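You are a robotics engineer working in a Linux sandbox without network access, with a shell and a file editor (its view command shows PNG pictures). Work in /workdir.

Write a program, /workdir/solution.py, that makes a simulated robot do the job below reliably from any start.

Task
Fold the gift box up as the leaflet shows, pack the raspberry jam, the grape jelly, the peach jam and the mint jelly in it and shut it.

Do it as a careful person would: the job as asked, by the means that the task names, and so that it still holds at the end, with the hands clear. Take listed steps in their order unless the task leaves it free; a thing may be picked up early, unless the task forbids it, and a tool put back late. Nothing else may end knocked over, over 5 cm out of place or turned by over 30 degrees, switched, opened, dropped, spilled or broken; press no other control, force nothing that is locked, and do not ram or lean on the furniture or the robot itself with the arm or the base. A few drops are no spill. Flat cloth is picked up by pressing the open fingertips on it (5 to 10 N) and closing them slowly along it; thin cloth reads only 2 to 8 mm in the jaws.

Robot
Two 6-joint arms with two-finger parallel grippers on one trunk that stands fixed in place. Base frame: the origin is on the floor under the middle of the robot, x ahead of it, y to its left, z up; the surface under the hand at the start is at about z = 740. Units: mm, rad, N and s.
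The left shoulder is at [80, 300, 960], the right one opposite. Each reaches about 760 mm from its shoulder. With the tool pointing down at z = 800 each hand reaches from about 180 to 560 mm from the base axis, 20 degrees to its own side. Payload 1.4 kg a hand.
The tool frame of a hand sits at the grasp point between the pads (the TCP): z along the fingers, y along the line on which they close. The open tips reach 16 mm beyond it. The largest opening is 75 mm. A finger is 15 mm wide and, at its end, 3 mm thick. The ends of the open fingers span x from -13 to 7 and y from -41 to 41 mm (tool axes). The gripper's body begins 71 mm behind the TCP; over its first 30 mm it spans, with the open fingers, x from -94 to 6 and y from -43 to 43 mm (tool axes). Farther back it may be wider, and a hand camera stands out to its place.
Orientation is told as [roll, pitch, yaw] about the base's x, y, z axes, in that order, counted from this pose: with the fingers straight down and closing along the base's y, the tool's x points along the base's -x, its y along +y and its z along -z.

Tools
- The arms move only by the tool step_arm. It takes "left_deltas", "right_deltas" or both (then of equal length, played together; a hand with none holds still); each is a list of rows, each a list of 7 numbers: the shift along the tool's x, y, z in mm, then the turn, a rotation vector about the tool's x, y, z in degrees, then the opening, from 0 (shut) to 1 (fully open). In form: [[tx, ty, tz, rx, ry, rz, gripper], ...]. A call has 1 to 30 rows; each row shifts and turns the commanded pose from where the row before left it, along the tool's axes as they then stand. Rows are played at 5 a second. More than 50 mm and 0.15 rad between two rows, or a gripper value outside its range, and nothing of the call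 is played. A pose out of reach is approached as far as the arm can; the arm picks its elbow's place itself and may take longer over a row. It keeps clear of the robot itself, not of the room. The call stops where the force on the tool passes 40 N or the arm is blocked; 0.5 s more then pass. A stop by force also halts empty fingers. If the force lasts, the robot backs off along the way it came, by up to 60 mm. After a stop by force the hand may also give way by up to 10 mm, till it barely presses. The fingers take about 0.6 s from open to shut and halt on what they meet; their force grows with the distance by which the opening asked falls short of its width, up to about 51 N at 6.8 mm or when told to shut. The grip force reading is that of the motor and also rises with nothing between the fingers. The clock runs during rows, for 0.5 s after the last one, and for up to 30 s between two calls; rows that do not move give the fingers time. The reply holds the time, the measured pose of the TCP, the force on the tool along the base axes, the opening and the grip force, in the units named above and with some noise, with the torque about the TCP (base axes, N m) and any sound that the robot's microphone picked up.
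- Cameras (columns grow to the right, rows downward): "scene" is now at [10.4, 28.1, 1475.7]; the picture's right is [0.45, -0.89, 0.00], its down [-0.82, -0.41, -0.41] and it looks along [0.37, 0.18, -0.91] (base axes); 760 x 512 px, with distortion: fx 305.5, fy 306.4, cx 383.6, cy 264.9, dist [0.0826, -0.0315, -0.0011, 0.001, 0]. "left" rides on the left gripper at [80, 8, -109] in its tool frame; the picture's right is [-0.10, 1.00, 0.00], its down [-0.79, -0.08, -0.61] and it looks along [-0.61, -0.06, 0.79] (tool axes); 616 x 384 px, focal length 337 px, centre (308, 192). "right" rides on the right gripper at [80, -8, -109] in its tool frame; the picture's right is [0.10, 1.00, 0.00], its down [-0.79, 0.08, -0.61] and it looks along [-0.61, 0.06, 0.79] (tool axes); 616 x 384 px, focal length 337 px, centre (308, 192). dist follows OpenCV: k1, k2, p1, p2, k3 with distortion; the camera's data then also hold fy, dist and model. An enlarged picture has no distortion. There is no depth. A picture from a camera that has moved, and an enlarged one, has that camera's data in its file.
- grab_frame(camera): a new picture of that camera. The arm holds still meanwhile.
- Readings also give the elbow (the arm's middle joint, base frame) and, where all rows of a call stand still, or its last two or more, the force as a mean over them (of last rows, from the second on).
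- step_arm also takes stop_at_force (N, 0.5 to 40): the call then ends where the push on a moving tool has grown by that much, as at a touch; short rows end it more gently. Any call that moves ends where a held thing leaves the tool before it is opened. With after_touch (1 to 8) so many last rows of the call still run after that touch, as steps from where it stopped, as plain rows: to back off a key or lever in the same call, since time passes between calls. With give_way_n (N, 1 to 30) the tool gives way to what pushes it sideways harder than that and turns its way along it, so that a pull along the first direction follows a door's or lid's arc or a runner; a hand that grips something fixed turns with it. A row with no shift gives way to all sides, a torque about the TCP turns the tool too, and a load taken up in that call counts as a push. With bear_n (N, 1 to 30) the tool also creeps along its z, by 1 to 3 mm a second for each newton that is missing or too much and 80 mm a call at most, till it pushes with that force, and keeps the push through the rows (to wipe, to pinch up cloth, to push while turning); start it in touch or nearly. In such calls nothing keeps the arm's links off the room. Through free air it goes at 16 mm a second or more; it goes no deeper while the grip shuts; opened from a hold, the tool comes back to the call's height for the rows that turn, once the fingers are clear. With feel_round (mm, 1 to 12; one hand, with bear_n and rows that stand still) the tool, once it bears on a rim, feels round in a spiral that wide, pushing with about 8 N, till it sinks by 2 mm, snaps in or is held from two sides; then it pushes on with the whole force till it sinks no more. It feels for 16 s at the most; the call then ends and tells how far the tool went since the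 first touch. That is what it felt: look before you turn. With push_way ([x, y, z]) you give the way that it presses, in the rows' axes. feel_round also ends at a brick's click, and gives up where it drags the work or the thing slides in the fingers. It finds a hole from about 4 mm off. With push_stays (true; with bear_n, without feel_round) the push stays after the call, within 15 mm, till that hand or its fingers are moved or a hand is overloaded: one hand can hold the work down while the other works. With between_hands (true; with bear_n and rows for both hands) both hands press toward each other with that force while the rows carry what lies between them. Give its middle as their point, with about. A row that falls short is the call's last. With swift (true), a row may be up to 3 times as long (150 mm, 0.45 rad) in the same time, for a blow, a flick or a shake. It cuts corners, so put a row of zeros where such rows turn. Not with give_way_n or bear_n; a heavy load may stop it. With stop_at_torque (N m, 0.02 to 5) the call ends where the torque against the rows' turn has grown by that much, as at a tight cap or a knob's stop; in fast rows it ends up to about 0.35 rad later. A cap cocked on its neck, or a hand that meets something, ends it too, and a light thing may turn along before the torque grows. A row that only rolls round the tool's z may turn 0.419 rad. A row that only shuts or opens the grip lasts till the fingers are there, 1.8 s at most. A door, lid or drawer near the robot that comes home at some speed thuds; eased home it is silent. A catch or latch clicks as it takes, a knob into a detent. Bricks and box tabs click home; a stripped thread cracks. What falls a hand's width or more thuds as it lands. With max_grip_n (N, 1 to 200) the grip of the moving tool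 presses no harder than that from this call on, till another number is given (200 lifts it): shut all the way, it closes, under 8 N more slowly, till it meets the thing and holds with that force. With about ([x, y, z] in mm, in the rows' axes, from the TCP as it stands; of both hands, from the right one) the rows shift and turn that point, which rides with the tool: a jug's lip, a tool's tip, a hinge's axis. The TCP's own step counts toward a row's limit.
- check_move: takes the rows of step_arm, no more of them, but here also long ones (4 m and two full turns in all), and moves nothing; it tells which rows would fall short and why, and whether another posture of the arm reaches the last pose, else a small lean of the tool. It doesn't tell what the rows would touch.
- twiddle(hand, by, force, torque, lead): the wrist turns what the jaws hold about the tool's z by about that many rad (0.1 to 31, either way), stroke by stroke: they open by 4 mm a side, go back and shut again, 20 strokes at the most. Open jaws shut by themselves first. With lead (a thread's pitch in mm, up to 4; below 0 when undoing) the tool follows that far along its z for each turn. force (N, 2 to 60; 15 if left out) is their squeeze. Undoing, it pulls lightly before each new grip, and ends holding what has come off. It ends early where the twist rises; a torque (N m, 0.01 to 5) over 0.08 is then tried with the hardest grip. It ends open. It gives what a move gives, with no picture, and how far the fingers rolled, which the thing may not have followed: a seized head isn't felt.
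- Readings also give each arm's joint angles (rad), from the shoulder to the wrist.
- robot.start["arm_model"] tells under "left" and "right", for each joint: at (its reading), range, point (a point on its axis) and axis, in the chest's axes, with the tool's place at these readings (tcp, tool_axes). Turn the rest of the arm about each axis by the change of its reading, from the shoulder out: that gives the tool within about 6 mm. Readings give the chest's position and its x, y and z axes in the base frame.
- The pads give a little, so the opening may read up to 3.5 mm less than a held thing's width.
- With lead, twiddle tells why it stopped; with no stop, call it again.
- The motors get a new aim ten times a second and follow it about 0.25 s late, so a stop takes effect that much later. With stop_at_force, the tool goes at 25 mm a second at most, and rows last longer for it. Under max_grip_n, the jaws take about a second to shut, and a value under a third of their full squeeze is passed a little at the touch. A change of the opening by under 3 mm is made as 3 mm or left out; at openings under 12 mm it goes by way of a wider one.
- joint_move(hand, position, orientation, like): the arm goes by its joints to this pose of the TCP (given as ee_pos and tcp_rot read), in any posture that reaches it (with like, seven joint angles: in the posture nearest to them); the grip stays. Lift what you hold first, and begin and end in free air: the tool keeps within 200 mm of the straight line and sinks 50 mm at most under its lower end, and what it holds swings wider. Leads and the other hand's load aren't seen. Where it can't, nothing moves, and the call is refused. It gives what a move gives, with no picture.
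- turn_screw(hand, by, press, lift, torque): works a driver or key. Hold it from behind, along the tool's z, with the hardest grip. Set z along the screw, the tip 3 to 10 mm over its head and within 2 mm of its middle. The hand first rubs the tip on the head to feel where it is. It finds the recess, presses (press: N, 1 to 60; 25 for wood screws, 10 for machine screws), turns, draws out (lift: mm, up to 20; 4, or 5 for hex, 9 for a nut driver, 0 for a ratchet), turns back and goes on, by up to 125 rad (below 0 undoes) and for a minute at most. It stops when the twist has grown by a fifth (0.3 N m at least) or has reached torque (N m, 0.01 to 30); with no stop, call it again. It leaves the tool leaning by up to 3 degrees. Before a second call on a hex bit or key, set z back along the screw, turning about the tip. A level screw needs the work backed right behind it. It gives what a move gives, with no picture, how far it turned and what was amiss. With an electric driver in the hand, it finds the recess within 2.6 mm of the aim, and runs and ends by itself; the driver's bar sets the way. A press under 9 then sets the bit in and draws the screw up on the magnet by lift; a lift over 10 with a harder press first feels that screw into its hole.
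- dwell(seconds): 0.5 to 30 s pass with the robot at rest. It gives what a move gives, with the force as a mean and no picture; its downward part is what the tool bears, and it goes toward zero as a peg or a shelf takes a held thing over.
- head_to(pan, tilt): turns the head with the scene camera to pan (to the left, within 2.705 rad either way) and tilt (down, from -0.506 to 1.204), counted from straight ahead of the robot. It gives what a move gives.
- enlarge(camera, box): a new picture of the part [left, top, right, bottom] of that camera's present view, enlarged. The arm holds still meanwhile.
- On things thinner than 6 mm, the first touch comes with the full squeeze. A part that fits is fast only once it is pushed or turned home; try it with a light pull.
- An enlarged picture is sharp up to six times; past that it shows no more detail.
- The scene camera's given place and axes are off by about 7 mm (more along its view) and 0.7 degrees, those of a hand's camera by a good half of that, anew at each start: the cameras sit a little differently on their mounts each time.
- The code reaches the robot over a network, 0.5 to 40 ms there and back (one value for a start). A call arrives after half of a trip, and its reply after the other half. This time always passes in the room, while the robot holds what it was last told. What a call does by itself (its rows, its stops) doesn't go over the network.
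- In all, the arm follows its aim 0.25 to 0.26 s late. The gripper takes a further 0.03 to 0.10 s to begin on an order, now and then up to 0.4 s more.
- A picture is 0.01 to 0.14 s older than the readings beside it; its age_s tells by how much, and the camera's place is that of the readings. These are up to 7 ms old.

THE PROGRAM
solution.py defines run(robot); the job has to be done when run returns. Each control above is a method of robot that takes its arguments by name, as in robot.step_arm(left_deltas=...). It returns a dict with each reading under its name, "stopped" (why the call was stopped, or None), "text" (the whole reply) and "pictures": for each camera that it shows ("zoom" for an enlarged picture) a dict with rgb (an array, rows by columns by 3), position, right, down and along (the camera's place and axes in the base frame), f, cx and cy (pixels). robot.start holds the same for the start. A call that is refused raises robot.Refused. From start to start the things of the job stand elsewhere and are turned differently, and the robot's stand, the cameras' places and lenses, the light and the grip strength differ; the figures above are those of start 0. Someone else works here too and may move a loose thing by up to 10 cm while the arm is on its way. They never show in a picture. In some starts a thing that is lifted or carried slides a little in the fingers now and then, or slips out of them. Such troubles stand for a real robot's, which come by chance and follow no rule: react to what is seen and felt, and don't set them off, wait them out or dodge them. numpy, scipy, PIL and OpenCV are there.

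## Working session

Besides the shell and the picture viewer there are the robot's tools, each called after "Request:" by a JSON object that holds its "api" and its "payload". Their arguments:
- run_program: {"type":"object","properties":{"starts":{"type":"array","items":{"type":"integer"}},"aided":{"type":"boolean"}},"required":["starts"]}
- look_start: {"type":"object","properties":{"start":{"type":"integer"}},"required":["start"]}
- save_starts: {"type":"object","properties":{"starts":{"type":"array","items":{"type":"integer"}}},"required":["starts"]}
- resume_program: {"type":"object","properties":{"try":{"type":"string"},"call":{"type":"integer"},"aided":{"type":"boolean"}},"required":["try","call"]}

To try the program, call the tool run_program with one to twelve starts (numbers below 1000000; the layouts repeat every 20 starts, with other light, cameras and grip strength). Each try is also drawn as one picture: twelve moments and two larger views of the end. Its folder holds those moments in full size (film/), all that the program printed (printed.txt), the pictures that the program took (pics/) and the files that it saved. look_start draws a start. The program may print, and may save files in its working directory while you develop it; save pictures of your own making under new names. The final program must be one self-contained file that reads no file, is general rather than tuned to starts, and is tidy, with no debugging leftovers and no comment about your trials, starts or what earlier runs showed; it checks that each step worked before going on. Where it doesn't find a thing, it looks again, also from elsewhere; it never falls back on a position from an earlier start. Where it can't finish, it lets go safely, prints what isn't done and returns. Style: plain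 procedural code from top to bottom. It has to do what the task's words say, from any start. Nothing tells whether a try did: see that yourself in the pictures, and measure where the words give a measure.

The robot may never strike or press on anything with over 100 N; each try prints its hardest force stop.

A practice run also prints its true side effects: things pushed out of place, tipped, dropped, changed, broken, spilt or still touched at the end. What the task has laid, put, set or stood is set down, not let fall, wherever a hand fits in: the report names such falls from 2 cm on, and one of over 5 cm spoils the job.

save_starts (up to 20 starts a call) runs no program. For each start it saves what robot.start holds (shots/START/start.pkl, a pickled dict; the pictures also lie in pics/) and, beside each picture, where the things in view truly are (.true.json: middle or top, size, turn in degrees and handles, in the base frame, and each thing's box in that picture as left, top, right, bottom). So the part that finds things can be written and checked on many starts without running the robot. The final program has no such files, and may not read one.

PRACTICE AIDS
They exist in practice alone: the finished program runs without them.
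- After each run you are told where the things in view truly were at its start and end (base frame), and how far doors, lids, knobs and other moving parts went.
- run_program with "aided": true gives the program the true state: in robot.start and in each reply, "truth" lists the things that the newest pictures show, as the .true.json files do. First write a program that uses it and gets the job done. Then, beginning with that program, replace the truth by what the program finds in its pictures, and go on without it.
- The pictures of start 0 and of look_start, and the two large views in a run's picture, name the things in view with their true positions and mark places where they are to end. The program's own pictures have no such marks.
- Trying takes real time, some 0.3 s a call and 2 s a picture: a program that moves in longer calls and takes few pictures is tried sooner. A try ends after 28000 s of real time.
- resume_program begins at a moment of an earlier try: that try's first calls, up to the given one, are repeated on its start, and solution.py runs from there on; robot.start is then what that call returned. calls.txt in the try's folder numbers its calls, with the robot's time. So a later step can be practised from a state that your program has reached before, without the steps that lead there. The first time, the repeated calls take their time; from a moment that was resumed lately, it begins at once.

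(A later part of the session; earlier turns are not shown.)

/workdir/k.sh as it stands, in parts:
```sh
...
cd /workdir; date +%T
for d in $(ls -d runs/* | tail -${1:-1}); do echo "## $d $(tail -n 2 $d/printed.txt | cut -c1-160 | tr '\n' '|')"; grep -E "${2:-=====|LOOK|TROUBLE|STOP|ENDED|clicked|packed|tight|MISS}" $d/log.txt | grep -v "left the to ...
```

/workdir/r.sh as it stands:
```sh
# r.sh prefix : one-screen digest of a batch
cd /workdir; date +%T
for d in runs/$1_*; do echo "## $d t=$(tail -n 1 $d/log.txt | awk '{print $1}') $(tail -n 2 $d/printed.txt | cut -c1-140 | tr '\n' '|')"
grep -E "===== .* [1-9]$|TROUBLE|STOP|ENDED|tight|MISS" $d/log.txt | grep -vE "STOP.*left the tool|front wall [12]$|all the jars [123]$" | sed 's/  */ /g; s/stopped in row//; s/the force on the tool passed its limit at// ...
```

Request:
{"api": "run_program", "payload": {"starts": [101,103,107,109,110,111,116,117,120,125,133,138], "aided": true}}

```text
start 101: the program ran to its end; ended at 888 s after 619 calls; force stops 1, the hardest at 40 N; side effects: none; picture: runs/070_start101/film.png
truly, at the start (base frame, mm): gift box middle [386.0, -7.0, 741.0], turned -81.0 degrees; raspberry jam middle [233.0, 171.0, 761.0], turned -6.0 degrees; gift box inside top [390.0, -6.0, 743.0], turned -81.0 degrees; grape jelly middle [494.0, 248.0, 761.0], turned -177.0 degrees; peach jam middle [329.0, -286.0, 761.0], turned -62.0 degrees; mint jelly middle [290.0, -199.0, 761.0], turned -125.0 degrees; gift box left front ear middle [294.0, 118.0, 741.0], turned to -0.0 degrees (shut 90.0, open 0.0); gift box front wall middle [313.0, -18.0, 741.0], turned to -0.0 degrees (shut 90.0, open 0.0); gift box right front ear middle [335.0, -154.0, 741.0], turned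 to -0.0 degrees (shut 90.0, open 0.0); gift box left outer wall middle [363.0, 147.0, 741.0], turned to -0.0 degrees (shut 90.0, open 0.0); gift box left wall top middle [358.0, 183.0, 741.0], turned to -0.0 degrees (shut 90.0, open 0.0); gift box left inner wall middle [352.0, 217.0, 741.0], turned to -0.0 degrees (shut 90.0, open 0.0); gift box right outer wall middle [409.0, -161.0, 741.0], turned to -0.0 degrees (shut 90.0, open 0.0); gift box left back ear middle [437.0, 140.0, 741.0], turned to 0.0 degrees (shut 90.0, open 0.0); gift box right wall top middle [415.0, -197.0, 741.0], turned to -0.0 degrees (shut 90.0, open 0.0); gift box back wall middle [459.0, 4.0, 741.0], turned to -0.0 degrees (shut 90.0, open 0.0)
truly, at the end (base frame, mm): gift box middle [402.0, 9.0, 741.0], turned -90.0 degrees; gift box right wall top middle [401.0, -111.0, 806.0], turned to 93.5 degrees (shut 90.0, open 0.0); gift box right front ear middle [377.0, -111.0, 772.0], turned to 89.3 degrees (shut 90.0, open 0.0); gift box left wall top middle [402.0, 129.0, 806.0], turned to 91.3 degrees (shut 90.0, open 0.0); gift box right outer wall middle [401.0, -114.0, 774.0], turned to 89.6 degrees (shut 90.0, open 0.0); gift box left front ear middle [378.0, 129.0, 772.0], turned to 89.3 degrees (shut 90.0, open 0.0); gift box right inner wall middle [401.0, -107.0, 774.0], turned to 85.9 degrees (shut 90.0, open 0.0); gift box left outer wall middle [402.0, 133.0, 774.0], turned to 89.6 degrees (shut 90.0, open 0.0); gift box right lid wing middle [404.0, -101.0, 782.0], turned to 93.6 degrees (shut 90.0, open 0.0); gift box left inner wall middle [402.0, 125.0, 775.0], turned to 88.1 degrees (shut 90.0, open 0.0); gift box left lid wing middle [405.0, 120.0, 782.0], turned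 to 93.5 degrees (shut 90.0, open 0.0)
truly, parts that move: gift box left front ear turns from 90 (shut) to 0 (open) degrees: -0 at the start, -1.4 to 148.1 on the way, 89.3 at the end; gift box front wall turns from 90 (shut) to 0 (open) degrees: -0 at the start, -0 to 119.6 on the way, 89.2 at the end; gift box right front ear turns from 90 (shut) to 0 (open) degrees: -0 at the start, -0.3 to 143.3 on the way, 89.3 at the end; gift box left outer wall turns from 90 (shut) to 0 (open) degrees: -0 at the start, -0 to 90.4 on the way, 89.6 at the end; gift box left wall top turns from 90 (shut) to 0 (open) degrees: -0 at the start, -0.2 to 100 on the way, 91.3 at the end; gift box left inner wall turns from 90 (shut) to 0 (open) degrees: -0 at the start, -0 to 110.8 on the way, 88.1 at the end; gift box right outer wall turns from 90 (shut) to 0 (open) degrees: -0 at the start, -0.3 to 90.4 on the way, 89.6 at the end; gift box left back ear turns from 90 (shut) to 0 (open) degrees: 0 at the start, -4.3 to 146.6 on the way, 89.3 at the end
The box is folded, packed and shut.

start 103: the program ran to its end; ended at 840 s after 588 calls; force stops 1, the hardest at 40 N; side effects: none; picture: runs/070_start103/film.png
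truly, at the start (base frame, mm): gift box middle [373.0, -78.0, 741.0], turned -110.0 degrees; raspberry jam middle [591.0, 128.0, 761.0], turned -79.0 degrees; gift box inside top [377.0, -79.0, 743.0], turned -110.0 degrees; grape jelly middle [482.0, 219.0, 761.0], turned 138.0 degrees; peach jam middle [539.0, -353.0, 761.0], turned 23.0 degrees; mint jelly middle [360.0, -374.0, 761.0], turned 57.0 degrees; gift box right outer wall middle [320.0, -224.0, 741.0], turned to -0.0 degrees (shut 90.0, open 0.0); gift box right back ear middle [394.0, -232.0, 741.0], turned to 0.0 degrees (shut 90.0, open 0.0); gift box right wall top middle [307.0, -258.0, 741.0], turned to -0.0 degrees (shut 90.0, open 0.0); gift box right inner wall middle [295.0, -291.0, 741.0], turned to -0.0 degrees (shut 90.0, open 0.0); gift box right front ear middle [258.0, -183.0, 741.0], turned to -0.0 degrees (shut 90.0, open 0.0); gift box right lid wing middle [463.0, -254.0, 741.0], turned to 0.0 degrees (shut 90.0, open 0.0); gift box back wall middle [443.0, -103.0, 741.0], turned to -0.0 degrees (shut 90.0, open 0.0); gift box front wall middle [304.0, -53.0, 741.0], turned to -0.0 degrees (shut 90.0, open 0.0); gift box lid middle [511.0, -128.0, 741.0], turned to -0.0 degrees (shut 90.0, open 0.0); gift box tuck flap middle [575.0, -152.0, 741.0], turned to -0.0 degrees (shut 90.0, open 0.0)
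truly, at the end (base frame, mm): gift box middle [403.0, 3.0, 741.0], turned -87.0 degrees; gift box left wall top middle [397.0, 123.0, 806.0], turned to 91.6 degrees (shut 90.0, open 0.0); gift box left front ear middle [373.0, 122.0, 772.0], turned to 89.3 degrees (shut 90.0, open 0.0); gift box left outer wall middle [397.0, 127.0, 774.0], turned to 89.6 degrees (shut 90.0, open 0.0); gift box left inner wall middle [397.0, 120.0, 775.0], turned to 87.7 degrees (shut 90.0, open 0.0); gift box right wall top middle [409.0, -117.0, 806.0], turned to 93.9 degrees (shut 90.0, open 0.0); gift box left lid wing middle [400.0, 114.0, 782.0], turned to 93.5 degrees (shut 90.0, open 0.0); gift box right front ear middle [385.0, -118.0, 772.0], turned to 89.3 degrees (shut 90.0, open 0.0); gift box right outer wall middle [409.0, -120.0, 774.0], turned to 89.6 degrees (shut 90.0, open 0.0); gift box right inner wall middle [409.0, -113.0, 774.0], turned to 85.4 degrees (shut 90.0, open 0.0); gift box right lid wing middle [411.0, -107.0, 782.0], turned to 93.7 degrees (shut 90.0, open 0.0)
truly, parts that move: gift box right outer wall turns from 90 (shut) to 0 (open) degrees: -0 at the start, -0.2 to 90.4 on the way, 89.6 at the end; gift box right back ear turns from 90 (shut) to 0 (open) degrees: 0 at the start, -2.9 to 140.8 on the way, 89.3 at the end; gift box right wall top turns from 90 (shut) to 0 (open) degrees: -0 at the start, -0 to 100.1 on the way, 93.9 at the end; gift box right inner wall turns from 90 (shut) to 0 (open) degrees: -0 at the start, -0 to 110.8 on the way, 85.4 at the end; gift box right front ear turns from 90 (shut) to 0 (open) degrees: -0 at the start, -0 to 143.2 on the way, 89.3 at the end; gift box right lid wing turns from 90 (shut) to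 0 (open) degrees: 0 at the start, 0 to 161.7 on the way, 93.7 at the end; gift box back wall turns from 90 (shut) to 0 (open) degrees: -0 at the start, -0 to 137.7 on the way, 91.2 at the end; gift box front wall turns from 90 (shut) to 0 (open) degrees: -0 at the start, -0 to 129.6 on the way, 89.2 at the end
The box is folded, packed and shut.

start 107: the program ran to its end; ended at 858 s after 606 calls; force stops 0; side effects: none; picture: runs/070_start107/film.png
truly, at the start (base frame, mm): gift box middle [282.0, 65.0, 741.0], turned -102.0 degrees; raspberry jam middle [348.0, 387.0, 761.0], turned 171.0 degrees; gift box inside top [286.0, 64.0, 743.0], turned -102.0 degrees; grape jelly middle [305.0, 500.0, 761.0], turned 26.0 degrees; peach jam middle [377.0, -333.0, 761.0], turned 11.0 degrees; mint jelly middle [436.0, -209.0, 761.0], turned -59.0 degrees; gift box left wall top middle [321.0, 252.0, 741.0], turned to -0.0 degrees (shut 90.0, open 0.0); gift box left outer wall middle [314.0, 217.0, 741.0], turned to -0.0 degrees (shut 90.0, open 0.0); gift box left inner wall middle [328.0, 287.0, 741.0], turned to -0.0 degrees (shut 90.0, open 0.0); gift box left front ear middle [239.0, 214.0, 741.0], turned to -0.0 degrees (shut 90.0, open 0.0); gift box left back ear middle [381.0, 185.0, 741.0], turned to 0.0 degrees (shut 90.0, open 0.0); gift box left lid wing middle [451.0, 167.0, 741.0], turned to 0.0 degrees (shut 90.0, open 0.0); gift box front wall middle [210.0, 79.0, 741.0], turned to -0.0 degrees (shut 90.0, open 0.0); gift box back wall middle [355.0, 50.0, 741.0], turned to -0.0 degrees (shut 90.0, open 0.0); gift box lid middle [426.0, 35.0, 741.0], turned to -0.0 degrees (shut 90.0, open 0.0); gift box right inner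 wall middle [236.0, -158.0, 741.0], turned to -0.0 degrees (shut 90.0, open 0.0)
truly, at the end (base frame, mm): gift box middle [397.0, 10.0, 741.0], turned -89.0 degrees; gift box left wall top middle [395.0, 130.0, 806.0], turned to 93.2 degrees (shut 90.0, open 0.0); gift box left front ear middle [371.0, 129.0, 772.0], turned to 89.3 degrees (shut 90.0, open 0.0); gift box left outer wall middle [395.0, 133.0, 774.0], turned to 89.6 degrees (shut 90.0, open 0.0); gift box left inner wall middle [395.0, 126.0, 774.0], turned to 86.2 degrees (shut 90.0, open 0.0); gift box left lid wing middle [398.0, 121.0, 782.0], turned to 93.1 degrees (shut 90.0, open 0.0); gift box right wall top middle [400.0, -110.0, 806.0], turned to 91.7 degrees (shut 90.0, open 0.0); gift box right front ear middle [376.0, -111.0, 772.0], turned to 89.3 degrees (shut 90.0, open 0.0); gift box right outer wall middle [400.0, -114.0, 774.0], turned to 89.6 degrees (shut 90.0, open 0.0); gift box right inner wall middle [400.0, -106.0, 775.0], turned to 87.7 degrees (shut 90.0, open 0.0); gift box right lid wing middle [403.0, -100.0, 782.0], turned to 94.4 degrees (shut 90.0, open 0.0)
truly, parts that move: gift box left wall top turns from 90 (shut) to 0 (open) degrees: -0 at the start, -0.4 to 99.8 on the way, 93.2 at the end; gift box left outer wall turns from 90 (shut) to 0 (open) degrees: -0 at the start, -0 to 90.4 on the way, 89.6 at the end; gift box left inner wall turns from 90 (shut) to 0 (open) degrees: -0 at the start, -0 to 109.9 on the way, 86.2 at the end; gift box left front ear turns from 90 (shut) to 0 (open) degrees: -0 at the start, -0 to 148.7 on the way, 89.3 at the end; gift box left back ear turns from 90 (shut) to 0 (open) degrees: 0 at the start, -3.4 to 143.7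 on the way, 89.3 at the end; gift box left lid wing turns from 90 (shut) to 0 (open) degrees: 0 at the start, 0 to 161.2 on the way, 93.1 at the end; gift box front wall turns from 90 (shut) to 0 (open) degrees: -0 at the start, -0 to 108.5 on the way, 89.2 at the end; gift box back wall turns from 90 (shut) to 0 (open) degrees: -0 at the start, -0 to 136.9 on the way, 91.2 at the end
The box is folded, packed and shut.

start 109: the program ran to its end; ended at 812 s after 571 calls; force stops 0; side effects: none; picture: runs/070_start109/film.png
truly, at the start (base frame, mm): gift box middle [389.0, 67.0, 741.0], turned -74.0 degrees; raspberry jam middle [259.0, 283.0, 761.0], turned -52.0 degrees; gift box inside top [393.0, 68.0, 743.0], turned -74.0 degrees; grape jelly middle [449.0, 300.0, 761.0], turned 99.0 degrees; peach jam middle [538.0, -291.0, 761.0], turned 78.0 degrees; mint jelly middle [446.0, -301.0, 761.0], turned 61.0 degrees; gift box left outer wall middle [347.0, 218.0, 741.0], turned to -0.0 degrees (shut 90.0, open 0.0); gift box left front ear middle [283.0, 181.0, 741.0], turned to -0.0 degrees (shut 90.0, open 0.0); gift box left back ear middle [422.0, 219.0, 741.0], turned to 0.0 degrees (shut 90.0, open 0.0); gift box left wall top middle [338.0, 252.0, 741.0], turned to -0.0 degrees (shut 90.0, open 0.0); gift box front wall middle [318.0, 47.0, 741.0], turned to -0.0 degrees (shut 90.0, open 0.0); gift box back wall middle [461.0, 87.0, 741.0], turned to -0.0 degrees (shut 90.0, open 0.0); gift box left inner wall middle [328.0, 286.0, 741.0], turned to -0.0 degrees (shut 90.0, open 0.0); gift box left lid wing middle [493.0, 236.0, 741.0], turned to 0.0 degrees (shut 90.0, open 0.0); gift box lid middle [530.0, 107.0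, 741.0], turned to -0.0 degrees (shut 90.0, open 0.0); gift box right front ear middle [357.0, -85.0, 741.0], turned to -0.0 degrees (shut 90.0, open 0.0)
truly, at the end (base frame, mm): gift box middle [392.0, 10.0, 741.0], turned -89.0 degrees; gift box left wall top middle [389.0, 130.0, 806.0], turned to 92.2 degrees (shut 90.0, open 0.0); gift box left front ear middle [365.0, 130.0, 772.0], turned to 89.3 degrees (shut 90.0, open 0.0); gift box left outer wall middle [389.0, 134.0, 774.0], turned to 89.6 degrees (shut 90.0, open 0.0); gift box left inner wall middle [389.0, 127.0, 775.0], turned to 87.2 degrees (shut 90.0, open 0.0); gift box left lid wing middle [392.0, 121.0, 782.0], turned to 93.7 degrees (shut 90.0, open 0.0); gift box right wall top middle [395.0, -110.0, 806.0], turned to 94.0 degrees (shut 90.0, open 0.0); gift box right front ear middle [371.0, -110.0, 772.0], turned to 89.3 degrees (shut 90.0, open 0.0); gift box right outer wall middle [395.0, -113.0, 774.0], turned to 89.6 degrees (shut 90.0, open 0.0); gift box right inner wall middle [395.0, -106.0, 774.0], turned to 85.4 degrees (shut 90.0, open 0.0); gift box right lid wing middle [397.0, -101.0, 782.0], turned to 91.8 degrees (shut 90.0, open 0.0)
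truly, parts that move: gift box left outer wall turns from 90 (shut) to 0 (open) degrees: -0 at the start, -0 to 90.4 on the way, 89.6 at the end; gift box left front ear turns from 90 (shut) to 0 (open) degrees: -0 at the start, -0.3 to 148.2 on the way, 89.3 at the end; gift box left back ear turns from 90 (shut) to 0 (open) degrees: 0 at the start, -4.4 to 146.9 on the way, 89.3 at the end; gift box left wall top turns from 90 (shut) to 0 (open) degrees: -0 at the start, -0.2 to 99.8 on the way, 92.2 at the end; gift box front wall turns from 90 (shut) to 0 (open) degrees: -0 at the start, -0 to 131.7 on the way, 89.2 at the end; gift box back wall turns from 90 (shut) to 0 (open) degrees: -0 at the start, -0 to 137.6 on the way, 91.2 at the end; gift box left inner wall turns from 90 (shut) to 0 (open) degrees: -0 at the start, -0 to 110.8 on the way, 87.2 at the end; gift box left lid wing turns from 90 (shut) to 0 (open) degrees: 0 at the start, 0 to 161.9 on the way, 93.7 at the end
The box is folded, packed and shut.

start 110: the program ran to its end; ended at 843 s after 593 calls; force stops 1, the hardest at 40 N; side effects: none; picture: runs/070_start110/film.png
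truly, at the start (base frame, mm): gift box middle [286.0, 0.0, 741.0], turned -86.0 degrees; raspberry jam middle [462.0, 243.0, 761.0], turned -42.0 degrees; gift box inside top [290.0, 0.0, 743.0], turned -86.0 degrees; grape jelly middle [546.0, 226.0, 761.0], turned 122.0 degrees; mint jelly middle [379.0, -373.0, 761.0], turned -130.0 degrees; gift box right outer wall middle [297.0, -156.0, 741.0], turned to -0.0 degrees (shut 90.0, open 0.0); gift box right wall top middle [299.0, -192.0, 741.0], turned to -0.0 degrees (shut 90.0, open 0.0); gift box right back ear middle [367.0, -133.0, 741.0], turned to 0.0 degrees (shut 90.0, open 0.0); gift box right inner wall middle [301.0, -226.0, 741.0], turned to -0.0 degrees (shut 90.0, open 0.0); gift box right front ear middle [223.0, -143.0, 741.0], turned to -0.0 degrees (shut 90.0, open 0.0); gift box right lid wing middle [440.0, -125.0, 741.0], turned to 0.0 degrees (shut 90.0, open 0.0); gift box back wall middle [360.0, 5.0, 741.0], turned to -0.0 degrees (shut 90.0, open 0.0); gift box front wall middle [212.0, -5.0, 741.0], turned to -0.0 degrees (shut 90.0, open 0.0); gift box lid middle [432.0, 10.0, 741.0], turned to -0.0 degrees (shut 90.0, open 0.0); gift box left inner wall middle [270.0, 226.0, 741.0], turned to -0.0 degrees (shut 90.0, open 0.0); gift box tuck flap middle [501.0, 15.0, 741.0], turned to -0.0 degrees (shut 90.0, open 0.0)
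truly, at the end (base frame, mm): gift box middle [400.0, -3.0, 741.0], turned -91.0 degrees; gift box right wall top middle [398.0, -123.0, 806.0], turned to 92.1 degrees (shut 90.0, open 0.0); gift box right front ear middle [374.0, -123.0, 772.0], turned to 89.3 degrees (shut 90.0, open 0.0); gift box right outer wall middle [398.0, -126.0, 774.0], turned to 89.6 degrees (shut 90.0, open 0.0); gift box right inner wall middle [398.0, -119.0, 775.0], turned to 87.2 degrees (shut 90.0, open 0.0); gift box right lid wing middle [401.0, -113.0, 782.0], turned to 94.0 degrees (shut 90.0, open 0.0); gift box left wall top middle [401.0, 117.0, 806.0], turned to 91.9 degrees (shut 90.0, open 0.0); gift box left front ear middle [377.0, 118.0, 772.0], turned to 89.3 degrees (shut 90.0, open 0.0); gift box left outer wall middle [401.0, 121.0, 774.0], turned to 89.6 degrees (shut 90.0, open 0.0); gift box left inner wall middle [401.0, 114.0, 775.0], turned to 87.5 degrees (shut 90.0, open 0.0); gift box left lid wing middle [404.0, 108.0, 782.0], turned to 93.9 degrees (shut 90.0, open 0.0)
truly, parts that move: gift box right outer wall turns from 90 (shut) to 0 (open) degrees: -0 at the start, -0 to 90.4 on the way, 89.6 at the end; gift box right wall top turns from 90 (shut) to 0 (open) degrees: -0 at the start, -0 to 99.9 on the way, 92.1 at the end; gift box right back ear turns from 90 (shut) to 0 (open) degrees: 0 at the start, -1.1 to 142 on the way, 89.3 at the end; gift box right inner wall turns from 90 (shut) to 0 (open) degrees: -0 at the start, -0 to 106.9 on the way, 87.2 at the end; gift box right front ear turns from 90 (shut) to 0 (open) degrees: -0 at the start, -0.9 to 143.1 on the way, 89.3 at the end; gift box right lid wing turns from 90 (shut) to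 0 (open) degrees: 0 at the start, 0 to 162.9 on the way, 94 at the end; gift box back wall turns from 90 (shut) to 0 (open) degrees: -0 at the start, -0 to 137.6 on the way, 91.2 at the end; gift box front wall turns from 90 (shut) to 0 (open) degrees: -0 at the start, -0 to 123.2 on the way, 89.2 at the end
The box is folded, packed and shut.

start 111: the program ran to its end; ended at 910 s after 611 calls; force stops 0; side effects: none; picture: runs/070_start111/film.png
truly, at the start (base frame, mm): gift box middle [297.0, -20.0, 741.0], turned -98.0 degrees; raspberry jam middle [389.0, 228.0, 761.0], turned 102.0 degrees; gift box inside top [301.0, -20.0, 743.0], turned -98.0 degrees; grape jelly middle [523.0, 241.0, 761.0], turned 38.0 degrees; peach jam middle [276.0, -370.0, 761.0], turned -20.0 degrees; mint jelly middle [447.0, -240.0, 761.0], turned -94.0 degrees; gift box right back ear middle [350.0, -166.0, 741.0], turned to 0.0 degrees (shut 90.0, open 0.0); gift box right lid wing middle [423.0, -173.0, 741.0], turned to 0.0 degrees (shut 90.0, open 0.0); gift box right outer wall middle [277.0, -174.0, 741.0], turned to -0.0 degrees (shut 90.0, open 0.0); gift box right wall top middle [272.0, -210.0, 741.0], turned to -0.0 degrees (shut 90.0, open 0.0); gift box right inner wall middle [267.0, -244.0, 741.0], turned to -0.0 degrees (shut 90.0, open 0.0); gift box right front ear middle [207.0, -146.0, 741.0], turned to -0.0 degrees (shut 90.0, open 0.0); gift box back wall middle [371.0, -30.0, 741.0], turned to -0.0 degrees (shut 90.0, open 0.0); gift box lid middle [443.0, -39.0, 741.0], turned to -0.0 degrees (shut 90.0, open 0.0); gift box tuck flap middle [511.0, -49.0, 741.0], turned to -0.0 degrees (shut 90.0, open 0.0); gift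 box front wall middle [224.0, -10.0, 741.0], turned to -0.0 degrees (shut 90.0, open 0.0)
truly, at the end (base frame, mm): gift box middle [402.0, -2.0, 741.0], turned -88.0 degrees; gift box left wall top middle [396.0, 118.0, 806.0], turned to 93.5 degrees (shut 90.0, open 0.0); gift box right wall top middle [407.0, -123.0, 806.0], turned to 94.1 degrees (shut 90.0, open 0.0); gift box right front ear middle [383.0, -123.0, 772.0], turned to 89.3 degrees (shut 90.0, open 0.0); gift box left front ear middle [372.0, 117.0, 772.0], turned to 89.3 degrees (shut 90.0, open 0.0); gift box left outer wall middle [396.0, 121.0, 774.0], turned to 89.6 degrees (shut 90.0, open 0.0); gift box right outer wall middle [407.0, -126.0, 774.0], turned to 89.6 degrees (shut 90.0, open 0.0); gift box left inner wall middle [397.0, 114.0, 774.0], turned to 85.9 degrees (shut 90.0, open 0.0); gift box right inner wall middle [406.0, -119.0, 774.0], turned to 85.3 degrees (shut 90.0, open 0.0); gift box left lid wing middle [400.0, 109.0, 782.0], turned to 92.6 degrees (shut 90.0, open 0.0); gift box right lid wing middle [409.0, -113.0, 782.0], turned to 93.2 degrees (shut 90.0, open 0.0)
truly, parts that move: gift box right back ear turns from 90 (shut) to 0 (open) degrees: 0 at the start, -1.2 to 143.5 on the way, 89.3 at the end; gift box right lid wing turns from 90 (shut) to 0 (open) degrees: 0 at the start, 0 to 161.5 on the way, 93.2 at the end; gift box right outer wall turns from 90 (shut) to 0 (open) degrees: -0 at the start, -0 to 90.4 on the way, 89.6 at the end; gift box right wall top turns from 90 (shut) to 0 (open) degrees: -0 at the start, -0 to 100 on the way, 94.1 at the end; gift box right inner wall turns from 90 (shut) to 0 (open) degrees: -0 at the start, -0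 to 110.8 on the way, 85.3 at the end; gift box right front ear turns from 90 (shut) to 0 (open) degrees: -0 at the start, -0.1 to 147.4 on the way, 89.3 at the end; gift box back wall turns from 90 (shut) to 0 (open) degrees: -0 at the start, -0 to 137.3 on the way, 91.2 at the end; gift box lid turns from 90 (shut) to 0 (open) degrees: -0 at the start, -0.6 to 91.5 on the way, 91.4 at the end
The box is folded, packed and shut.

start 116: the program ran to its end; ended at 896 s after 616 calls; force stops 1, the hardest at 42 N; side effects: none; picture: runs/070_start116/film.png
truly, at the start (base frame, mm): gift box middle [453.0, 206.0, 741.0], turned -115.0 degrees; raspberry jam middle [615.0, 406.0, 761.0], turned 9.0 degrees; gift box inside top [457.0, 204.0, 743.0], turned -115.0 degrees; grape jelly middle [531.0, 527.0, 761.0], turned -154.0 degrees; peach jam middle [518.0, -124.0, 761.0], turned 162.0 degrees; mint jelly middle [434.0, -214.0, 761.0], turned -114.0 degrees; gift box right inner wall middle [356.0, 1.0, 741.0], turned to -0.0 degrees (shut 90.0, open 0.0); gift box right wall top middle [371.0, 32.0, 741.0], turned to -0.0 degrees (shut 90.0, open 0.0); gift box right outer wall middle [386.0, 65.0, 741.0], turned to -0.0 degrees (shut 90.0, open 0.0); gift box right front ear middle [329.0, 112.0, 741.0], turned to -0.0 degrees (shut 90.0, open 0.0); gift box front wall middle [387.0, 237.0, 741.0], turned to -0.0 degrees (shut 90.0, open 0.0); gift box right back ear middle [459.0, 50.0, 741.0], turned to 0.0 degrees (shut 90.0, open 0.0); gift box left front ear middle [447.0, 361.0, 741.0], turned to -0.0 degrees (shut 90.0, open 0.0); gift box right lid wing middle [526.0, 22.0, 741.0], turned to 0.0 degrees (shut 90.0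, open 0.0); gift box back wall middle [520.0, 174.0, 741.0], turned to -0.0 degrees (shut 90.0, open 0.0); gift box left outer wall middle [520.0, 347.0, 741.0], turned to -0.0 degrees (shut 90.0, open 0.0)
truly, at the end (base frame, mm): gift box middle [399.0, -7.0, 741.0], turned -87.0 degrees; gift box left wall top middle [394.0, 113.0, 806.0], turned to 92.8 degrees (shut 90.0, open 0.0); gift box right wall top middle [404.0, -127.0, 806.0], turned to 91.3 degrees (shut 90.0, open 0.0); gift box left front ear middle [370.0, 112.0, 772.0], turned to 89.3 degrees (shut 90.0, open 0.0); gift box right front ear middle [380.0, -128.0, 772.0], turned to 89.3 degrees (shut 90.0, open 0.0); gift box left outer wall middle [394.0, 116.0, 774.0], turned to 89.6 degrees (shut 90.0, open 0.0); gift box right outer wall middle [405.0, -130.0, 774.0], turned to 89.6 degrees (shut 90.0, open 0.0); gift box left inner wall middle [394.0, 109.0, 775.0], turned to 86.6 degrees (shut 90.0, open 0.0); gift box right inner wall middle [404.0, -123.0, 775.0], turned to 88.1 degrees (shut 90.0, open 0.0); gift box left lid wing middle [397.0, 103.0, 782.0], turned to 94.6 degrees (shut 90.0, open 0.0); gift box right lid wing middle [407.0, -118.0, 782.0], turned to 93.0 degrees (shut 90.0, open 0.0)
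truly, parts that move: gift box right inner wall turns from 90 (shut) to 0 (open) degrees: -0 at the start, -0 to 110.1 on the way, 88.1 at the end; gift box right wall top turns from 90 (shut) to 0 (open) degrees: -0 at the start, -0.1 to 100 on the way, 91.3 at the end; gift box right outer wall turns from 90 (shut) to 0 (open) degrees: -0 at the start, -0.2 to 90.4 on the way, 89.6 at the end; gift box right front ear turns from 90 (shut) to 0 (open) degrees: -0 at the start, -1.5 to 144.7 on the way, 89.3 at the end; gift box front wall turns from 90 (shut) to 0 (open) degrees: -0 at the start, -0 to 109.3 on the way, 89.2 at the end; gift box right back ear turns from 90 (shut) to 0 (open) degrees: 0 at the start, -1.1 to 142.6 on the way, 89.3 at the end; gift box left front ear turns from 90 (shut) to 0 (open) degrees: -0 at the start, -1.2 to 146.5 on the way, 89.3 at the end; gift box right lid wing turns from 90 (shut) to 0 (open) degrees: 0 at the start, 0 to 160.4 on the way, 93 at the end
The box is folded, packed and shut.

start 117: the program ran to its end; ended at 833 s after 600 calls; force stops 0; side effects: none; picture: runs/070_start117/film.png
truly, at the start (base frame, mm): gift box middle [283.0, 57.0, 741.0], turned -111.0 degrees; raspberry jam middle [447.0, 472.0, 761.0], turned -40.0 degrees; gift box inside top [286.0, 55.0, 743.0], turned -111.0 degrees; grape jelly middle [342.0, 517.0, 761.0], turned 149.0 degrees; peach jam middle [295.0, -252.0, 761.0], turned 63.0 degrees; mint jelly middle [529.0, -60.0, 761.0], turned -118.0 degrees; gift box right outer wall middle [226.0, -89.0, 741.0], turned to -0.0 degrees (shut 90.0, open 0.0); gift box right back ear middle [300.0, -98.0, 741.0], turned to 0.0 degrees (shut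 90.0, open 0.0); gift box left wall top middle [353.0, 235.0, 741.0], turned to -0.0 degrees (shut 90.0, open 0.0); gift box left inner wall middle [365.0, 268.0, 741.0], turned to -0.0 degrees (shut 90.0, open 0.0); gift box back wall middle [352.0, 30.0, 741.0], turned to -0.0 degrees (shut 90.0, open 0.0); gift box right front ear middle [165.0, -45.0, 741.0], turned to -0.0 degrees (shut 90.0, open 0.0); gift box left outer wall middle [340.0, 202.0, 741.0], turned to -0.0 degrees (shut 90.0, open 0.0); gift box right wall top middle [213.0, -122.0, 741.0], turned to -0.0 degrees (shut 90.0, open 0.0); gift box left front ear middle [266.0, 211.0, 741.0], turned to -0.0 degrees (shut 90.0, open 0.0); gift box front wall middle [214.0, 84.0, 741.0], turned to -0.0 degrees (shut 90.0, open 0.0)
truly, at the end (base frame, mm): gift box middle [397.0, 2.0, 741.0], turned -90.0 degrees; gift box left wall top middle [398.0, 122.0, 806.0], turned to 90.7 degrees (shut 90.0, open 0.0); gift box left front ear middle [374.0, 122.0, 772.0], turned to 89.3 degrees (shut 90.0, open 0.0); gift box left outer wall middle [398.0, 125.0, 774.0], turned to 89.6 degrees (shut 90.0, open 0.0); gift box right wall top middle [397.0, -118.0, 806.0], turned to 94.2 degrees (shut 90.0, open 0.0); gift box left inner wall middle [398.0, 118.0, 775.0], turned to 88.7 degrees (shut 90.0, open 0.0); gift box left lid wing middle [401.0, 113.0, 782.0], turned to 91.8 degrees (shut 90.0, open 0.0); gift box right front ear middle [373.0, -118.0, 772.0], turned to 89.3 degrees (shut 90.0, open 0.0); gift box right outer wall middle [397.0, -122.0, 774.0], turned to 89.6 degrees (shut 90.0, open 0.0); gift box right inner wall middle [397.0, -115.0, 774.0], turned to 85.1 degrees (shut 90.0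, open 0.0); gift box right lid wing middle [400.0, -109.0, 782.0], turned to 93.2 degrees (shut 90.0, open 0.0)
truly, parts that move: gift box right outer wall turns from 90 (shut) to 0 (open) degrees: -0 at the start, -0.1 to 90.4 on the way, 89.6 at the end; gift box right back ear turns from 90 (shut) to 0 (open) degrees: 0 at the start, -1.1 to 143.4 on the way, 89.3 at the end; gift box left wall top turns from 90 (shut) to 0 (open) degrees: -0 at the start, -0.3 to 99.7 on the way, 90.7 at the end; gift box left inner wall turns from 90 (shut) to 0 (open) degrees: -0 at the start, -0 to 104.8 on the way, 88.7 at the end; gift box back wall turns from 90 (shut) to 0 (open) degrees: -0 at the start, -0 to 137.5 on the way, 91.2 at the end; gift box right front ear turns from 90 (shut) to 0 (open) degrees: -0 at the start, -0.1 to 144.5 on the way, 89.3 at the end; gift box left outer wall turns from 90 (shut) to 0 (open) degrees: -0 at the start, -0 to 90.4 on the way, 89.6 at the end; gift box right wall top turns from 90 (shut) to 0 (open) degrees: -0 at the start, -0.1 to 99.9 on the way, 94.2 at the end
The box is folded, packed and shut.

start 120: the program ran to its end; ended at 808 s after 578 calls; force stops 0; side effects: none; picture: runs/070_start120/film.png
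truly, at the start (base frame, mm): gift box middle [417.0, 128.0, 741.0], turned -103.0 degrees; raspberry jam middle [622.0, 278.0, 761.0], turned -13.0 degrees; gift box inside top [421.0, 127.0, 743.0], turned -103.0 degrees; grape jelly middle [541.0, 326.0, 761.0], turned 118.0 degrees; peach jam middle [578.0, -81.0, 761.0], turned 57.0 degrees; mint jelly middle [484.0, -122.0, 761.0], turned 97.0 degrees; gift box left front ear middle [377.0, 279.0, 741.0], turned to -0.0 degrees (shut 90.0, open 0.0); gift box front wall middle [345.0, 144.0, 741.0], turned to -0.0 degrees (shut 90.0, open 0.0); gift box left outer wall middle [451.0, 281.0, 741.0], turned to -0.0 degrees (shut 90.0, open 0.0); gift box left wall top middle [459.0, 316.0, 741.0], turned to -0.0 degrees (shut 90.0, open 0.0); gift box left inner wall middle [466.0, 350.0, 741.0], turned to -0.0 degrees (shut 90.0, open 0.0); gift box left back ear middle [517.0, 247.0, 741.0], turned to 0.0 degrees (shut 90.0, open 0.0); gift box back wall middle [489.0, 112.0, 741.0], turned to -0.0 degrees (shut 90.0, open 0.0); gift box right front ear middle [316.0, 10.0, 741.0], turned to -0.0 degrees (shut 90.0, open 0.0); gift box left lid wing middle [588.0, 228.0, 741.0], turned to 0.0 degrees (shut 90.0, open 0.0); gift box right outer wall middle [383.0, -24.0, 741.0], turned to -0.0 degrees (shut 90.0, open 0.0)
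truly, at the end (base frame, mm): gift box middle [399.0, -10.0, 741.0], turned -91.0 degrees; gift box right wall top middle [398.0, -131.0, 806.0], turned to 92.8 degrees (shut 90.0, open 0.0); gift box right front ear middle [374.0, -130.0, 772.0], turned to 89.3 degrees (shut 90.0, open 0.0); gift box right outer wall middle [398.0, -134.0, 774.0], turned to 89.6 degrees (shut 90.0, open 0.0); gift box right inner wall middle [398.0, -127.0, 775.0], turned to 86.6 degrees (shut 90.0, open 0.0); gift box right lid wing middle [401.0, -122.0, 782.0], turned to 92.4 degrees (shut 90.0, open 0.0); gift box left wall top middle [401.0, 110.0, 806.0], turned to 92.0 degrees (shut 90.0, open 0.0); gift box left front ear middle [377.0, 110.0, 772.0], turned to 89.3 degrees (shut 90.0, open 0.0); gift box left outer wall middle [401.0, 113.0, 774.0], turned to 89.6 degrees (shut 90.0, open 0.0); gift box left inner wall middle [401.0, 106.0, 775.0], turned to 87.4 degrees (shut 90.0, open 0.0); gift box left lid wing middle [404.0, 100.0, 782.0], turned to 93.8 degrees (shut 90.0, open 0.0)
truly, parts that move: gift box left front ear turns from 90 (shut) to 0 (open) degrees: -0 at the start, -0 to 147.5 on the way, 89.3 at the end; gift box front wall turns from 90 (shut) to 0 (open) degrees: -0 at the start, -0 to 131.3 on the way, 89.2 at the end; gift box left outer wall turns from 90 (shut) to 0 (open) degrees: -0 at the start, -0 to 90.4 on the way, 89.6 at the end; gift box left wall top turns from 90 (shut) to 0 (open) degrees: -0 at the start, -0.2 to 99.8 on the way, 92 at the end; gift box left inner wall turns from 90 (shut) to 0 (open) degrees: -0 at the start, -0 to 108.5 on the way, 87.4 at the end; gift box left back ear turns from 90 (shut) to 0 (open)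 degrees: 0 at the start, -3 to 146.1 on the way, 89.3 at the end; gift box back wall turns from 90 (shut) to 0 (open) degrees: -0 at the start, -0 to 136.6 on the way, 91.2 at the end; gift box right front ear turns from 90 (shut) to 0 (open) degrees: -0 at the start, -0 to 147.3 on the way, 89.3 at the end
The box is folded, packed and shut.

start 125: the program ran to its end; ended at 786 s after 544 calls; force stops 1, the hardest at 41 N; side effects: none; picture: runs/070_start125/film.png
truly, at the start (base frame, mm): gift box middle [297.0, -25.0, 741.0], turned -98.0 degrees; raspberry jam middle [268.0, 458.0, 761.0], turned 55.0 degrees; gift box inside top [301.0, -25.0, 743.0], turned -98.0 degrees; grape jelly middle [505.0, 234.0, 761.0], turned -112.0 degrees; peach jam middle [289.0, -346.0, 761.0], turned -87.0 degrees; mint jelly middle [463.0, -201.0, 761.0], turned -110.0 degrees; gift box right outer wall middle [276.0, -179.0, 741.0], turned to -0.0 degrees (shut 90.0, open 0.0); gift box right back ear middle [350.0, -171.0, 741.0], turned to 0.0 degrees (shut 90.0, open 0.0); gift box right wall top middle [271.0, -215.0, 741.0], turned to -0.0 degrees (shut 90.0, open 0.0); gift box right front ear middle [207.0, -151.0, 741.0], turned to -0.0 degrees (shut 90.0, open 0.0); gift box right inner wall middle [266.0, -249.0, 741.0], turned to -0.0 degrees (shut 90.0, open 0.0); gift box back wall middle [371.0, -35.0, 741.0], turned to -0.0 degrees (shut 90.0, open 0.0); gift box right lid wing middle [422.0, -178.0, 741.0], turned to 0.0 degrees (shut 90.0, open 0.0); gift box front wall middle [224.0, -14.0, 741.0], turned to -0.0 degrees (shut 90.0, open 0.0); gift box lid middle [442.0, -45.0, 741.0], turned to -0.0 degrees (shut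 90.0, open 0.0); gift box tuck flap middle [510.0, -54.0, 741.0], turned to -0.0 degrees (shut 90.0, open 0.0)
truly, at the end (base frame, mm): gift box middle [393.0, 11.0, 741.0], turned -91.0 degrees; gift box left wall top middle [394.0, 131.0, 807.0], turned to 81.6 degrees (shut 90.0, open 0.0); gift box left front ear middle [370.0, 132.0, 772.0], turned to 89.3 degrees (shut 90.0, open 0.0); gift box left outer wall middle [394.0, 135.0, 774.0], turned to 89.6 degrees (shut 90.0, open 0.0); gift box left inner wall middle [394.0, 128.0, 776.0], turned to 97.7 degrees (shut 90.0, open 0.0); gift box left lid wing middle [397.0, 122.0, 782.0], turned to 93.4 degrees (shut 90.0, open 0.0); gift box right wall top middle [391.0, -109.0, 806.0], turned to 94.2 degrees (shut 90.0, open 0.0); gift box right front ear middle [367.0, -109.0, 772.0], turned to 89.3 degrees (shut 90.0, open 0.0); gift box right outer wall middle [391.0, -112.0, 774.0], turned to 89.6 degrees (shut 90.0, open 0.0); gift box right inner wall middle [391.0, -105.0, 774.0], turned to 85.2 degrees (shut 90.0, open 0.0); gift box right lid wing middle [394.0, -99.0, 782.0], turned to 93.4 degrees (shut 90.0, open 0.0)
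truly, parts that move: gift box right outer wall turns from 90 (shut) to 0 (open) degrees: -0 at the start, -0.1 to 90.4 on the way, 89.6 at the end; gift box right back ear turns from 90 (shut) to 0 (open) degrees: 0 at the start, -1.1 to 144.7 on the way, 89.3 at the end; gift box right wall top turns from 90 (shut) to 0 (open) degrees: -0 at the start, -0 to 99.9 on the way, 94.2 at the end; gift box right front ear turns from 90 (shut) to 0 (open) degrees: -0 at the start, -0 to 145 on the way, 89.3 at the end; gift box right inner wall turns from 90 (shut) to 0 (open) degrees: -0 at the start, -0 to 110.8 on the way, 85.2 at the end; gift box back wall turns from 90 (shut) to 0 (open) degrees: -0 at the start, -0 to 137.6 on the way, 91.2 at the end; gift box right lid wing turns from 90 (shut) to 0 (open) degrees: 0 at the start, 0 to 162.5 on the way, 93.4 at the end; gift box front wall turns from 90 (shut) to 0 (open) degrees: -0 at the start, -0 to 131.6 on the way, 89.2 at the end
The box is folded, packed and shut.

start 133: the program ran to its end; ended at 814 s after 577 calls; force stops 0; side effects: none; picture: runs/070_start133/film.png
truly, at the start (base frame, mm): gift box middle [396.0, 92.0, 741.0], turned -115.0 degrees; raspberry jam middle [596.0, 317.0, 761.0], turned -133.0 degrees; gift box inside top [400.0, 90.0, 743.0], turned -115.0 degrees; grape jelly middle [375.0, 348.0, 761.0], turned 108.0 degrees; peach jam middle [558.0, -246.0, 761.0], turned -161.0 degrees; mint jelly middle [532.0, -163.0, 761.0], turned -124.0 degrees; gift box left front ear middle [389.0, 247.0, 741.0], turned to -0.0 degrees (shut 90.0, open 0.0); gift box left outer wall middle [462.0, 233.0, 741.0], turned to -0.0 degrees (shut 90.0,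 open 0.0); gift box front wall middle [329.0, 123.0, 741.0], turned to -0.0 degrees (shut 90.0, open 0.0); gift box left wall top middle [477.0, 266.0, 741.0], turned to -0.0 degrees (shut 90.0, open 0.0); gift box left inner wall middle [492.0, 297.0, 741.0], turned to -0.0 degrees (shut 90.0, open 0.0); gift box left back ear middle [520.0, 186.0, 741.0], turned to 0.0 degrees (shut 90.0, open 0.0); gift box back wall middle [463.0, 61.0, 741.0], turned to -0.0 degrees (shut 90.0, open 0.0); gift box right front ear middle [272.0, -2.0, 741.0], turned to -0.0 degrees (shut 90.0, open 0.0); gift box left lid wing middle [584.0, 153.0, 741.0], turned to 0.0 degrees (shut 90.0, open 0.0); gift box lid middle [529.0, 30.0, 741.0], turned to -0.0 degrees (shut 90.0, open 0.0)
truly, at the end (base frame, mm): gift box middle [398.0, -5.0, 741.0], turned -90.0 degrees; gift box right wall top middle [397.0, -125.0, 806.0], turned to 92.4 degrees (shut 90.0, open 0.0); gift box right front ear middle [373.0, -125.0, 772.0], turned to 89.3 degrees (shut 90.0, open 0.0); gift box right outer wall middle [397.0, -128.0, 774.0], turned to 89.6 degrees (shut 90.0, open 0.0); gift box left wall top middle [398.0, 115.0, 807.0], turned to 90.3 degrees (shut 90.0, open 0.0); gift box right inner wall middle [397.0, -121.0, 775.0], turned to 87.0 degrees (shut 90.0, open 0.0); gift box right lid wing middle [400.0, -115.0, 782.0], turned to 94.0 degrees (shut 90.0, open 0.0); gift box left front ear middle [374.0, 115.0, 772.0], turned to 89.3 degrees (shut 90.0, open 0.0); gift box left outer wall middle [398.0, 119.0, 774.0], turned to 89.6 degrees (shut 90.0, open 0.0); gift box left inner wall middle [398.0, 112.0, 775.0], turned to 89.1 degrees (shut 90.0, open 0.0); gift box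 left lid wing middle [401.0, 106.0, 782.0], turned to 92.8 degrees (shut 90.0, open 0.0)
truly, parts that move: gift box left front ear turns from 90 (shut) to 0 (open) degrees: -0 at the start, -0 to 150.1 on the way, 89.3 at the end; gift box left outer wall turns from 90 (shut) to 0 (open) degrees: -0 at the start, -0 to 90.4 on the way, 89.6 at the end; gift box front wall turns from 90 (shut) to 0 (open) degrees: -0 at the start, -0 to 133.5 on the way, 89.2 at the end; gift box left wall top turns from 90 (shut) to 0 (open) degrees: -0 at the start, -0.3 to 99.7 on the way, 90.3 at the end; gift box left inner wall turns from 90 (shut) to 0 (open) degrees: -0 at the start, -0 to 108.4 on the way, 89.1 at the end; gift box left back ear turns from 90 (shut) to 0 (open) degrees: 0 at the start, -4 to 143.1 on the way, 89.3 at the end; gift box back wall turns from 90 (shut) to 0 (open) degrees: -0 at the start, -0 to 137.4 on the way, 91.2 at the end; gift box right front ear turns from 90 (shut) to 0 (open) degrees: -0 at the start, -0 to 146.2 on the way, 89.3 at the end
The box is folded, packed and shut.

start 138: the program ran to its end; ended at 826 s after 568 calls; force stops 1, the hardest at 40 N; side effects: none; picture: runs/070_start138/film.png
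truly, at the start (base frame, mm): gift box middle [300.0, 162.0, 741.0], turned -91.0 degrees; raspberry jam middle [387.0, 352.0, 761.0], turned -160.0 degrees; gift box inside top [304.0, 162.0, 743.0], turned -91.0 degrees; grape jelly middle [511.0, 353.0, 761.0], turned 175.0 degrees; peach jam middle [490.0, -99.0, 761.0], turned 167.0 degrees; mint jelly middle [365.0, -235.0, 761.0], turned -36.0 degrees; gift box right wall top middle [299.0, -30.0, 741.0], turned to -0.0 degrees (shut 90.0, open 0.0); gift box right inner wall middle [298.0, -65.0, 741.0], turned to -0.0 degrees (shut 90.0, open 0.0); gift box right outer wall middle [299.0, 6.0, 741.0], turned to -0.0 degrees (shut 90.0, open 0.0); gift box right front ear middle [227.0, 25.0, 741.0], turned to -0.0 degrees (shut 90.0, open 0.0); gift box right back ear middle [371.0, 23.0, 741.0], turned to 0.0 degrees (shut 90.0, open 0.0); gift box left outer wall middle [302.0, 318.0, 741.0], turned to -0.0 degrees (shut 90.0, open 0.0); gift box left front ear middle [230.0, 300.0, 741.0], turned to -0.0 degrees (shut 90.0, open 0.0); gift box left wall top middle [302.0, 354.0, 741.0], turned to -0.0 degrees (shut 90.0, open 0.0); gift box left back ear middle [374.0, 299.0, 741.0], turned to 0.0 degrees (shut 90.0, open 0.0); gift box left inner wall middle [303.0, 389.0, 741.0], turned to -0.0 degrees (shut 90.0, open 0.0)
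truly, at the end (base frame, mm): gift box middle [398.0, 2.0, 741.0], turned -88.0 degrees; gift box right wall top middle [402.0, -118.0, 806.0], turned to 91.7 degrees (shut 90.0, open 0.0); gift box right front ear middle [378.0, -119.0, 772.0], turned to 89.3 degrees (shut 90.0, open 0.0); gift box left wall top middle [395.0, 122.0, 806.0], turned to 92.7 degrees (shut 90.0, open 0.0); gift box right outer wall middle [402.0, -122.0, 774.0], turned to 89.6 degrees (shut 90.0, open 0.0); gift box left front ear middle [371.0, 121.0, 772.0], turned to 89.3 degrees (shut 90.0, open 0.0); gift box right inner wall middle [402.0, -115.0, 775.0], turned to 87.6 degrees (shut 90.0, open 0.0); gift box left outer wall middle [395.0, 125.0, 774.0], turned to 89.6 degrees (shut 90.0, open 0.0); gift box right lid wing middle [405.0, -109.0, 782.0], turned to 93.0 degrees (shut 90.0, open 0.0); gift box left inner wall middle [395.0, 118.0, 775.0], turned to 86.6 degrees (shut 90.0, open 0.0); gift box left lid wing middle [398.0, 113.0, 782.0], turned to 92.7 degrees (shut 90.0, open 0.0)
truly, parts that move: gift box right wall top turns from 90 (shut) to 0 (open) degrees: -0 at the start, -0 to 99.7 on the way, 91.7 at the end; gift box right inner wall turns from 90 (shut) to 0 (open) degrees: -0 at the start, -0 to 111.4 on the way, 87.6 at the end; gift box right outer wall turns from 90 (shut) to 0 (open) degrees: -0 at the start, -0 to 90.4 on the way, 89.6 at the end; gift box right front ear turns from 90 (shut) to 0 (open) degrees: -0 at the start, -0.3 to 145.8 on the way, 89.3 at the end; gift box right back ear turns from 90 (shut) to 0 (open) degrees: 0 at the start, -1.2 to 141.2 on the way, 89.3 at the end; gift box left outer wall turns from 90 (shut) to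 0 (open) degrees: -0 at the start, -0 to 90.4 on the way, 89.6 at the end; gift box left front ear turns from 90 (shut) to 0 (open) degrees: -0 at the start, -0.3 to 150.5 on the way, 89.3 at the end; gift box left wall top turns from 90 (shut) to 0 (open) degrees: -0 at the start, -0.2 to 99.9 on the way, 92.7 at the end
The box is folded, packed and shut.
```

```bash
cd /workdir && sed -i 's/| grep -v "left the tool" |/| grep -vE "STOP.*left the tool|front wall [12]$|all the jars [123]$" |/' r.sh && sh r.sh 070 130 12
```

```text
01:54:36
## runs/070_start101 t=888.0 The box is folded, packed and shut.|
 246.3 again: raise the front wall 3
 318.5 STOP  3 (right hand):  40 N 
 318.5 TROUBLE  3 (right hand):  40 N 
 350.2 STOP left hand : row 14 (row 14: the arm would meet the robot's body; short by 9.0 mm and 0.0 rad)
## runs/070_start103 t=840.1 The box is folded, packed and shut.|
 227.3 again: raise the front wall 3
 416.7 STOP  5 (right hand):  40 N 
 598.9 TROUBLE  4 (left hand): the held thing left the tool; the commanded pose is now the measured one
 677.2 again: pack all the jars 4
## runs/070_start107 t=858.1 The box is folded, packed and shut.|
 212.4 STOP left hand : row 2 (row 2: the arm would meet the robot's body; short by 15.0 mm and 0.0 rad)
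 230.9 again: raise the front wall 3
 325.9 STOP left hand : row 8 (row 8: the arm would meet the robot's body; short by 4.0 mm and 0.017 rad)
## runs/070_start109 t=811.6 The box is folded, packed and shut.|
 120.6 again: slide the blank into reach 1
## runs/070_start110 t=842.7 The box is folded, packed and shut.|
 16.4 STOP left hand : row 9 (row 9: the arm would meet the robot's body; short by 9.0 mm and 0.07 rad)
 31.7 STOP right hand : row 9 (row 9: the arm would meet the robot's body; short by 6.0 mm and 0.052 rad)
 214.2 STOP  2 (left hand):  40 N 
 214.2 TROUBLE  2 (left hand):  40 N 
 246.8 again: raise the front wall 3
## runs/070_start111 t=910.2 The box is folded, packed and shut.|
 119.7 again: slide the blank into reach 1
 284.6 again: raise the front wall 3
## runs/070_start116 t=896.0 The box is folded, packed and shut.|
 114.8 again: slide the blank into reach 1
 200.9 STOP right hand : row 2 (row 2: the arm would meet the robot's body; short by 5.0 mm and 0.017 rad)
 205.0 STOP  3 (right hand):  42 N 
 205.0 TROUBLE  3 (right hand):  42 N 
 280.1 again: raise the front wall 3
## runs/070_start117 t=833.3 The box is folded, packed and shut.|
 229.4 again: raise the front wall 3
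## runs/070_start120 t=808.2 The box is folded, packed and shut.|
## runs/070_start125 t=785.8 The box is folded, packed and shut.|
 517.8 STOP  1 (left hand):  41 N 
 517.8 TROUBLE  1 (left hand):  41 N 
 521.0 STOP left hand : row 1 (row 1: the arm can't take that pose from this posture; short by 0.0 mm and 0.052 rad)
## runs/070_start133 t=814.0 The box is folded, packed and shut.|
## runs/070_start138 t=825.9 The box is folded, packed and shut.|
 255.8 again: raise the front wall 3
 384.5 STOP  5 (left hand):  40 N 
```

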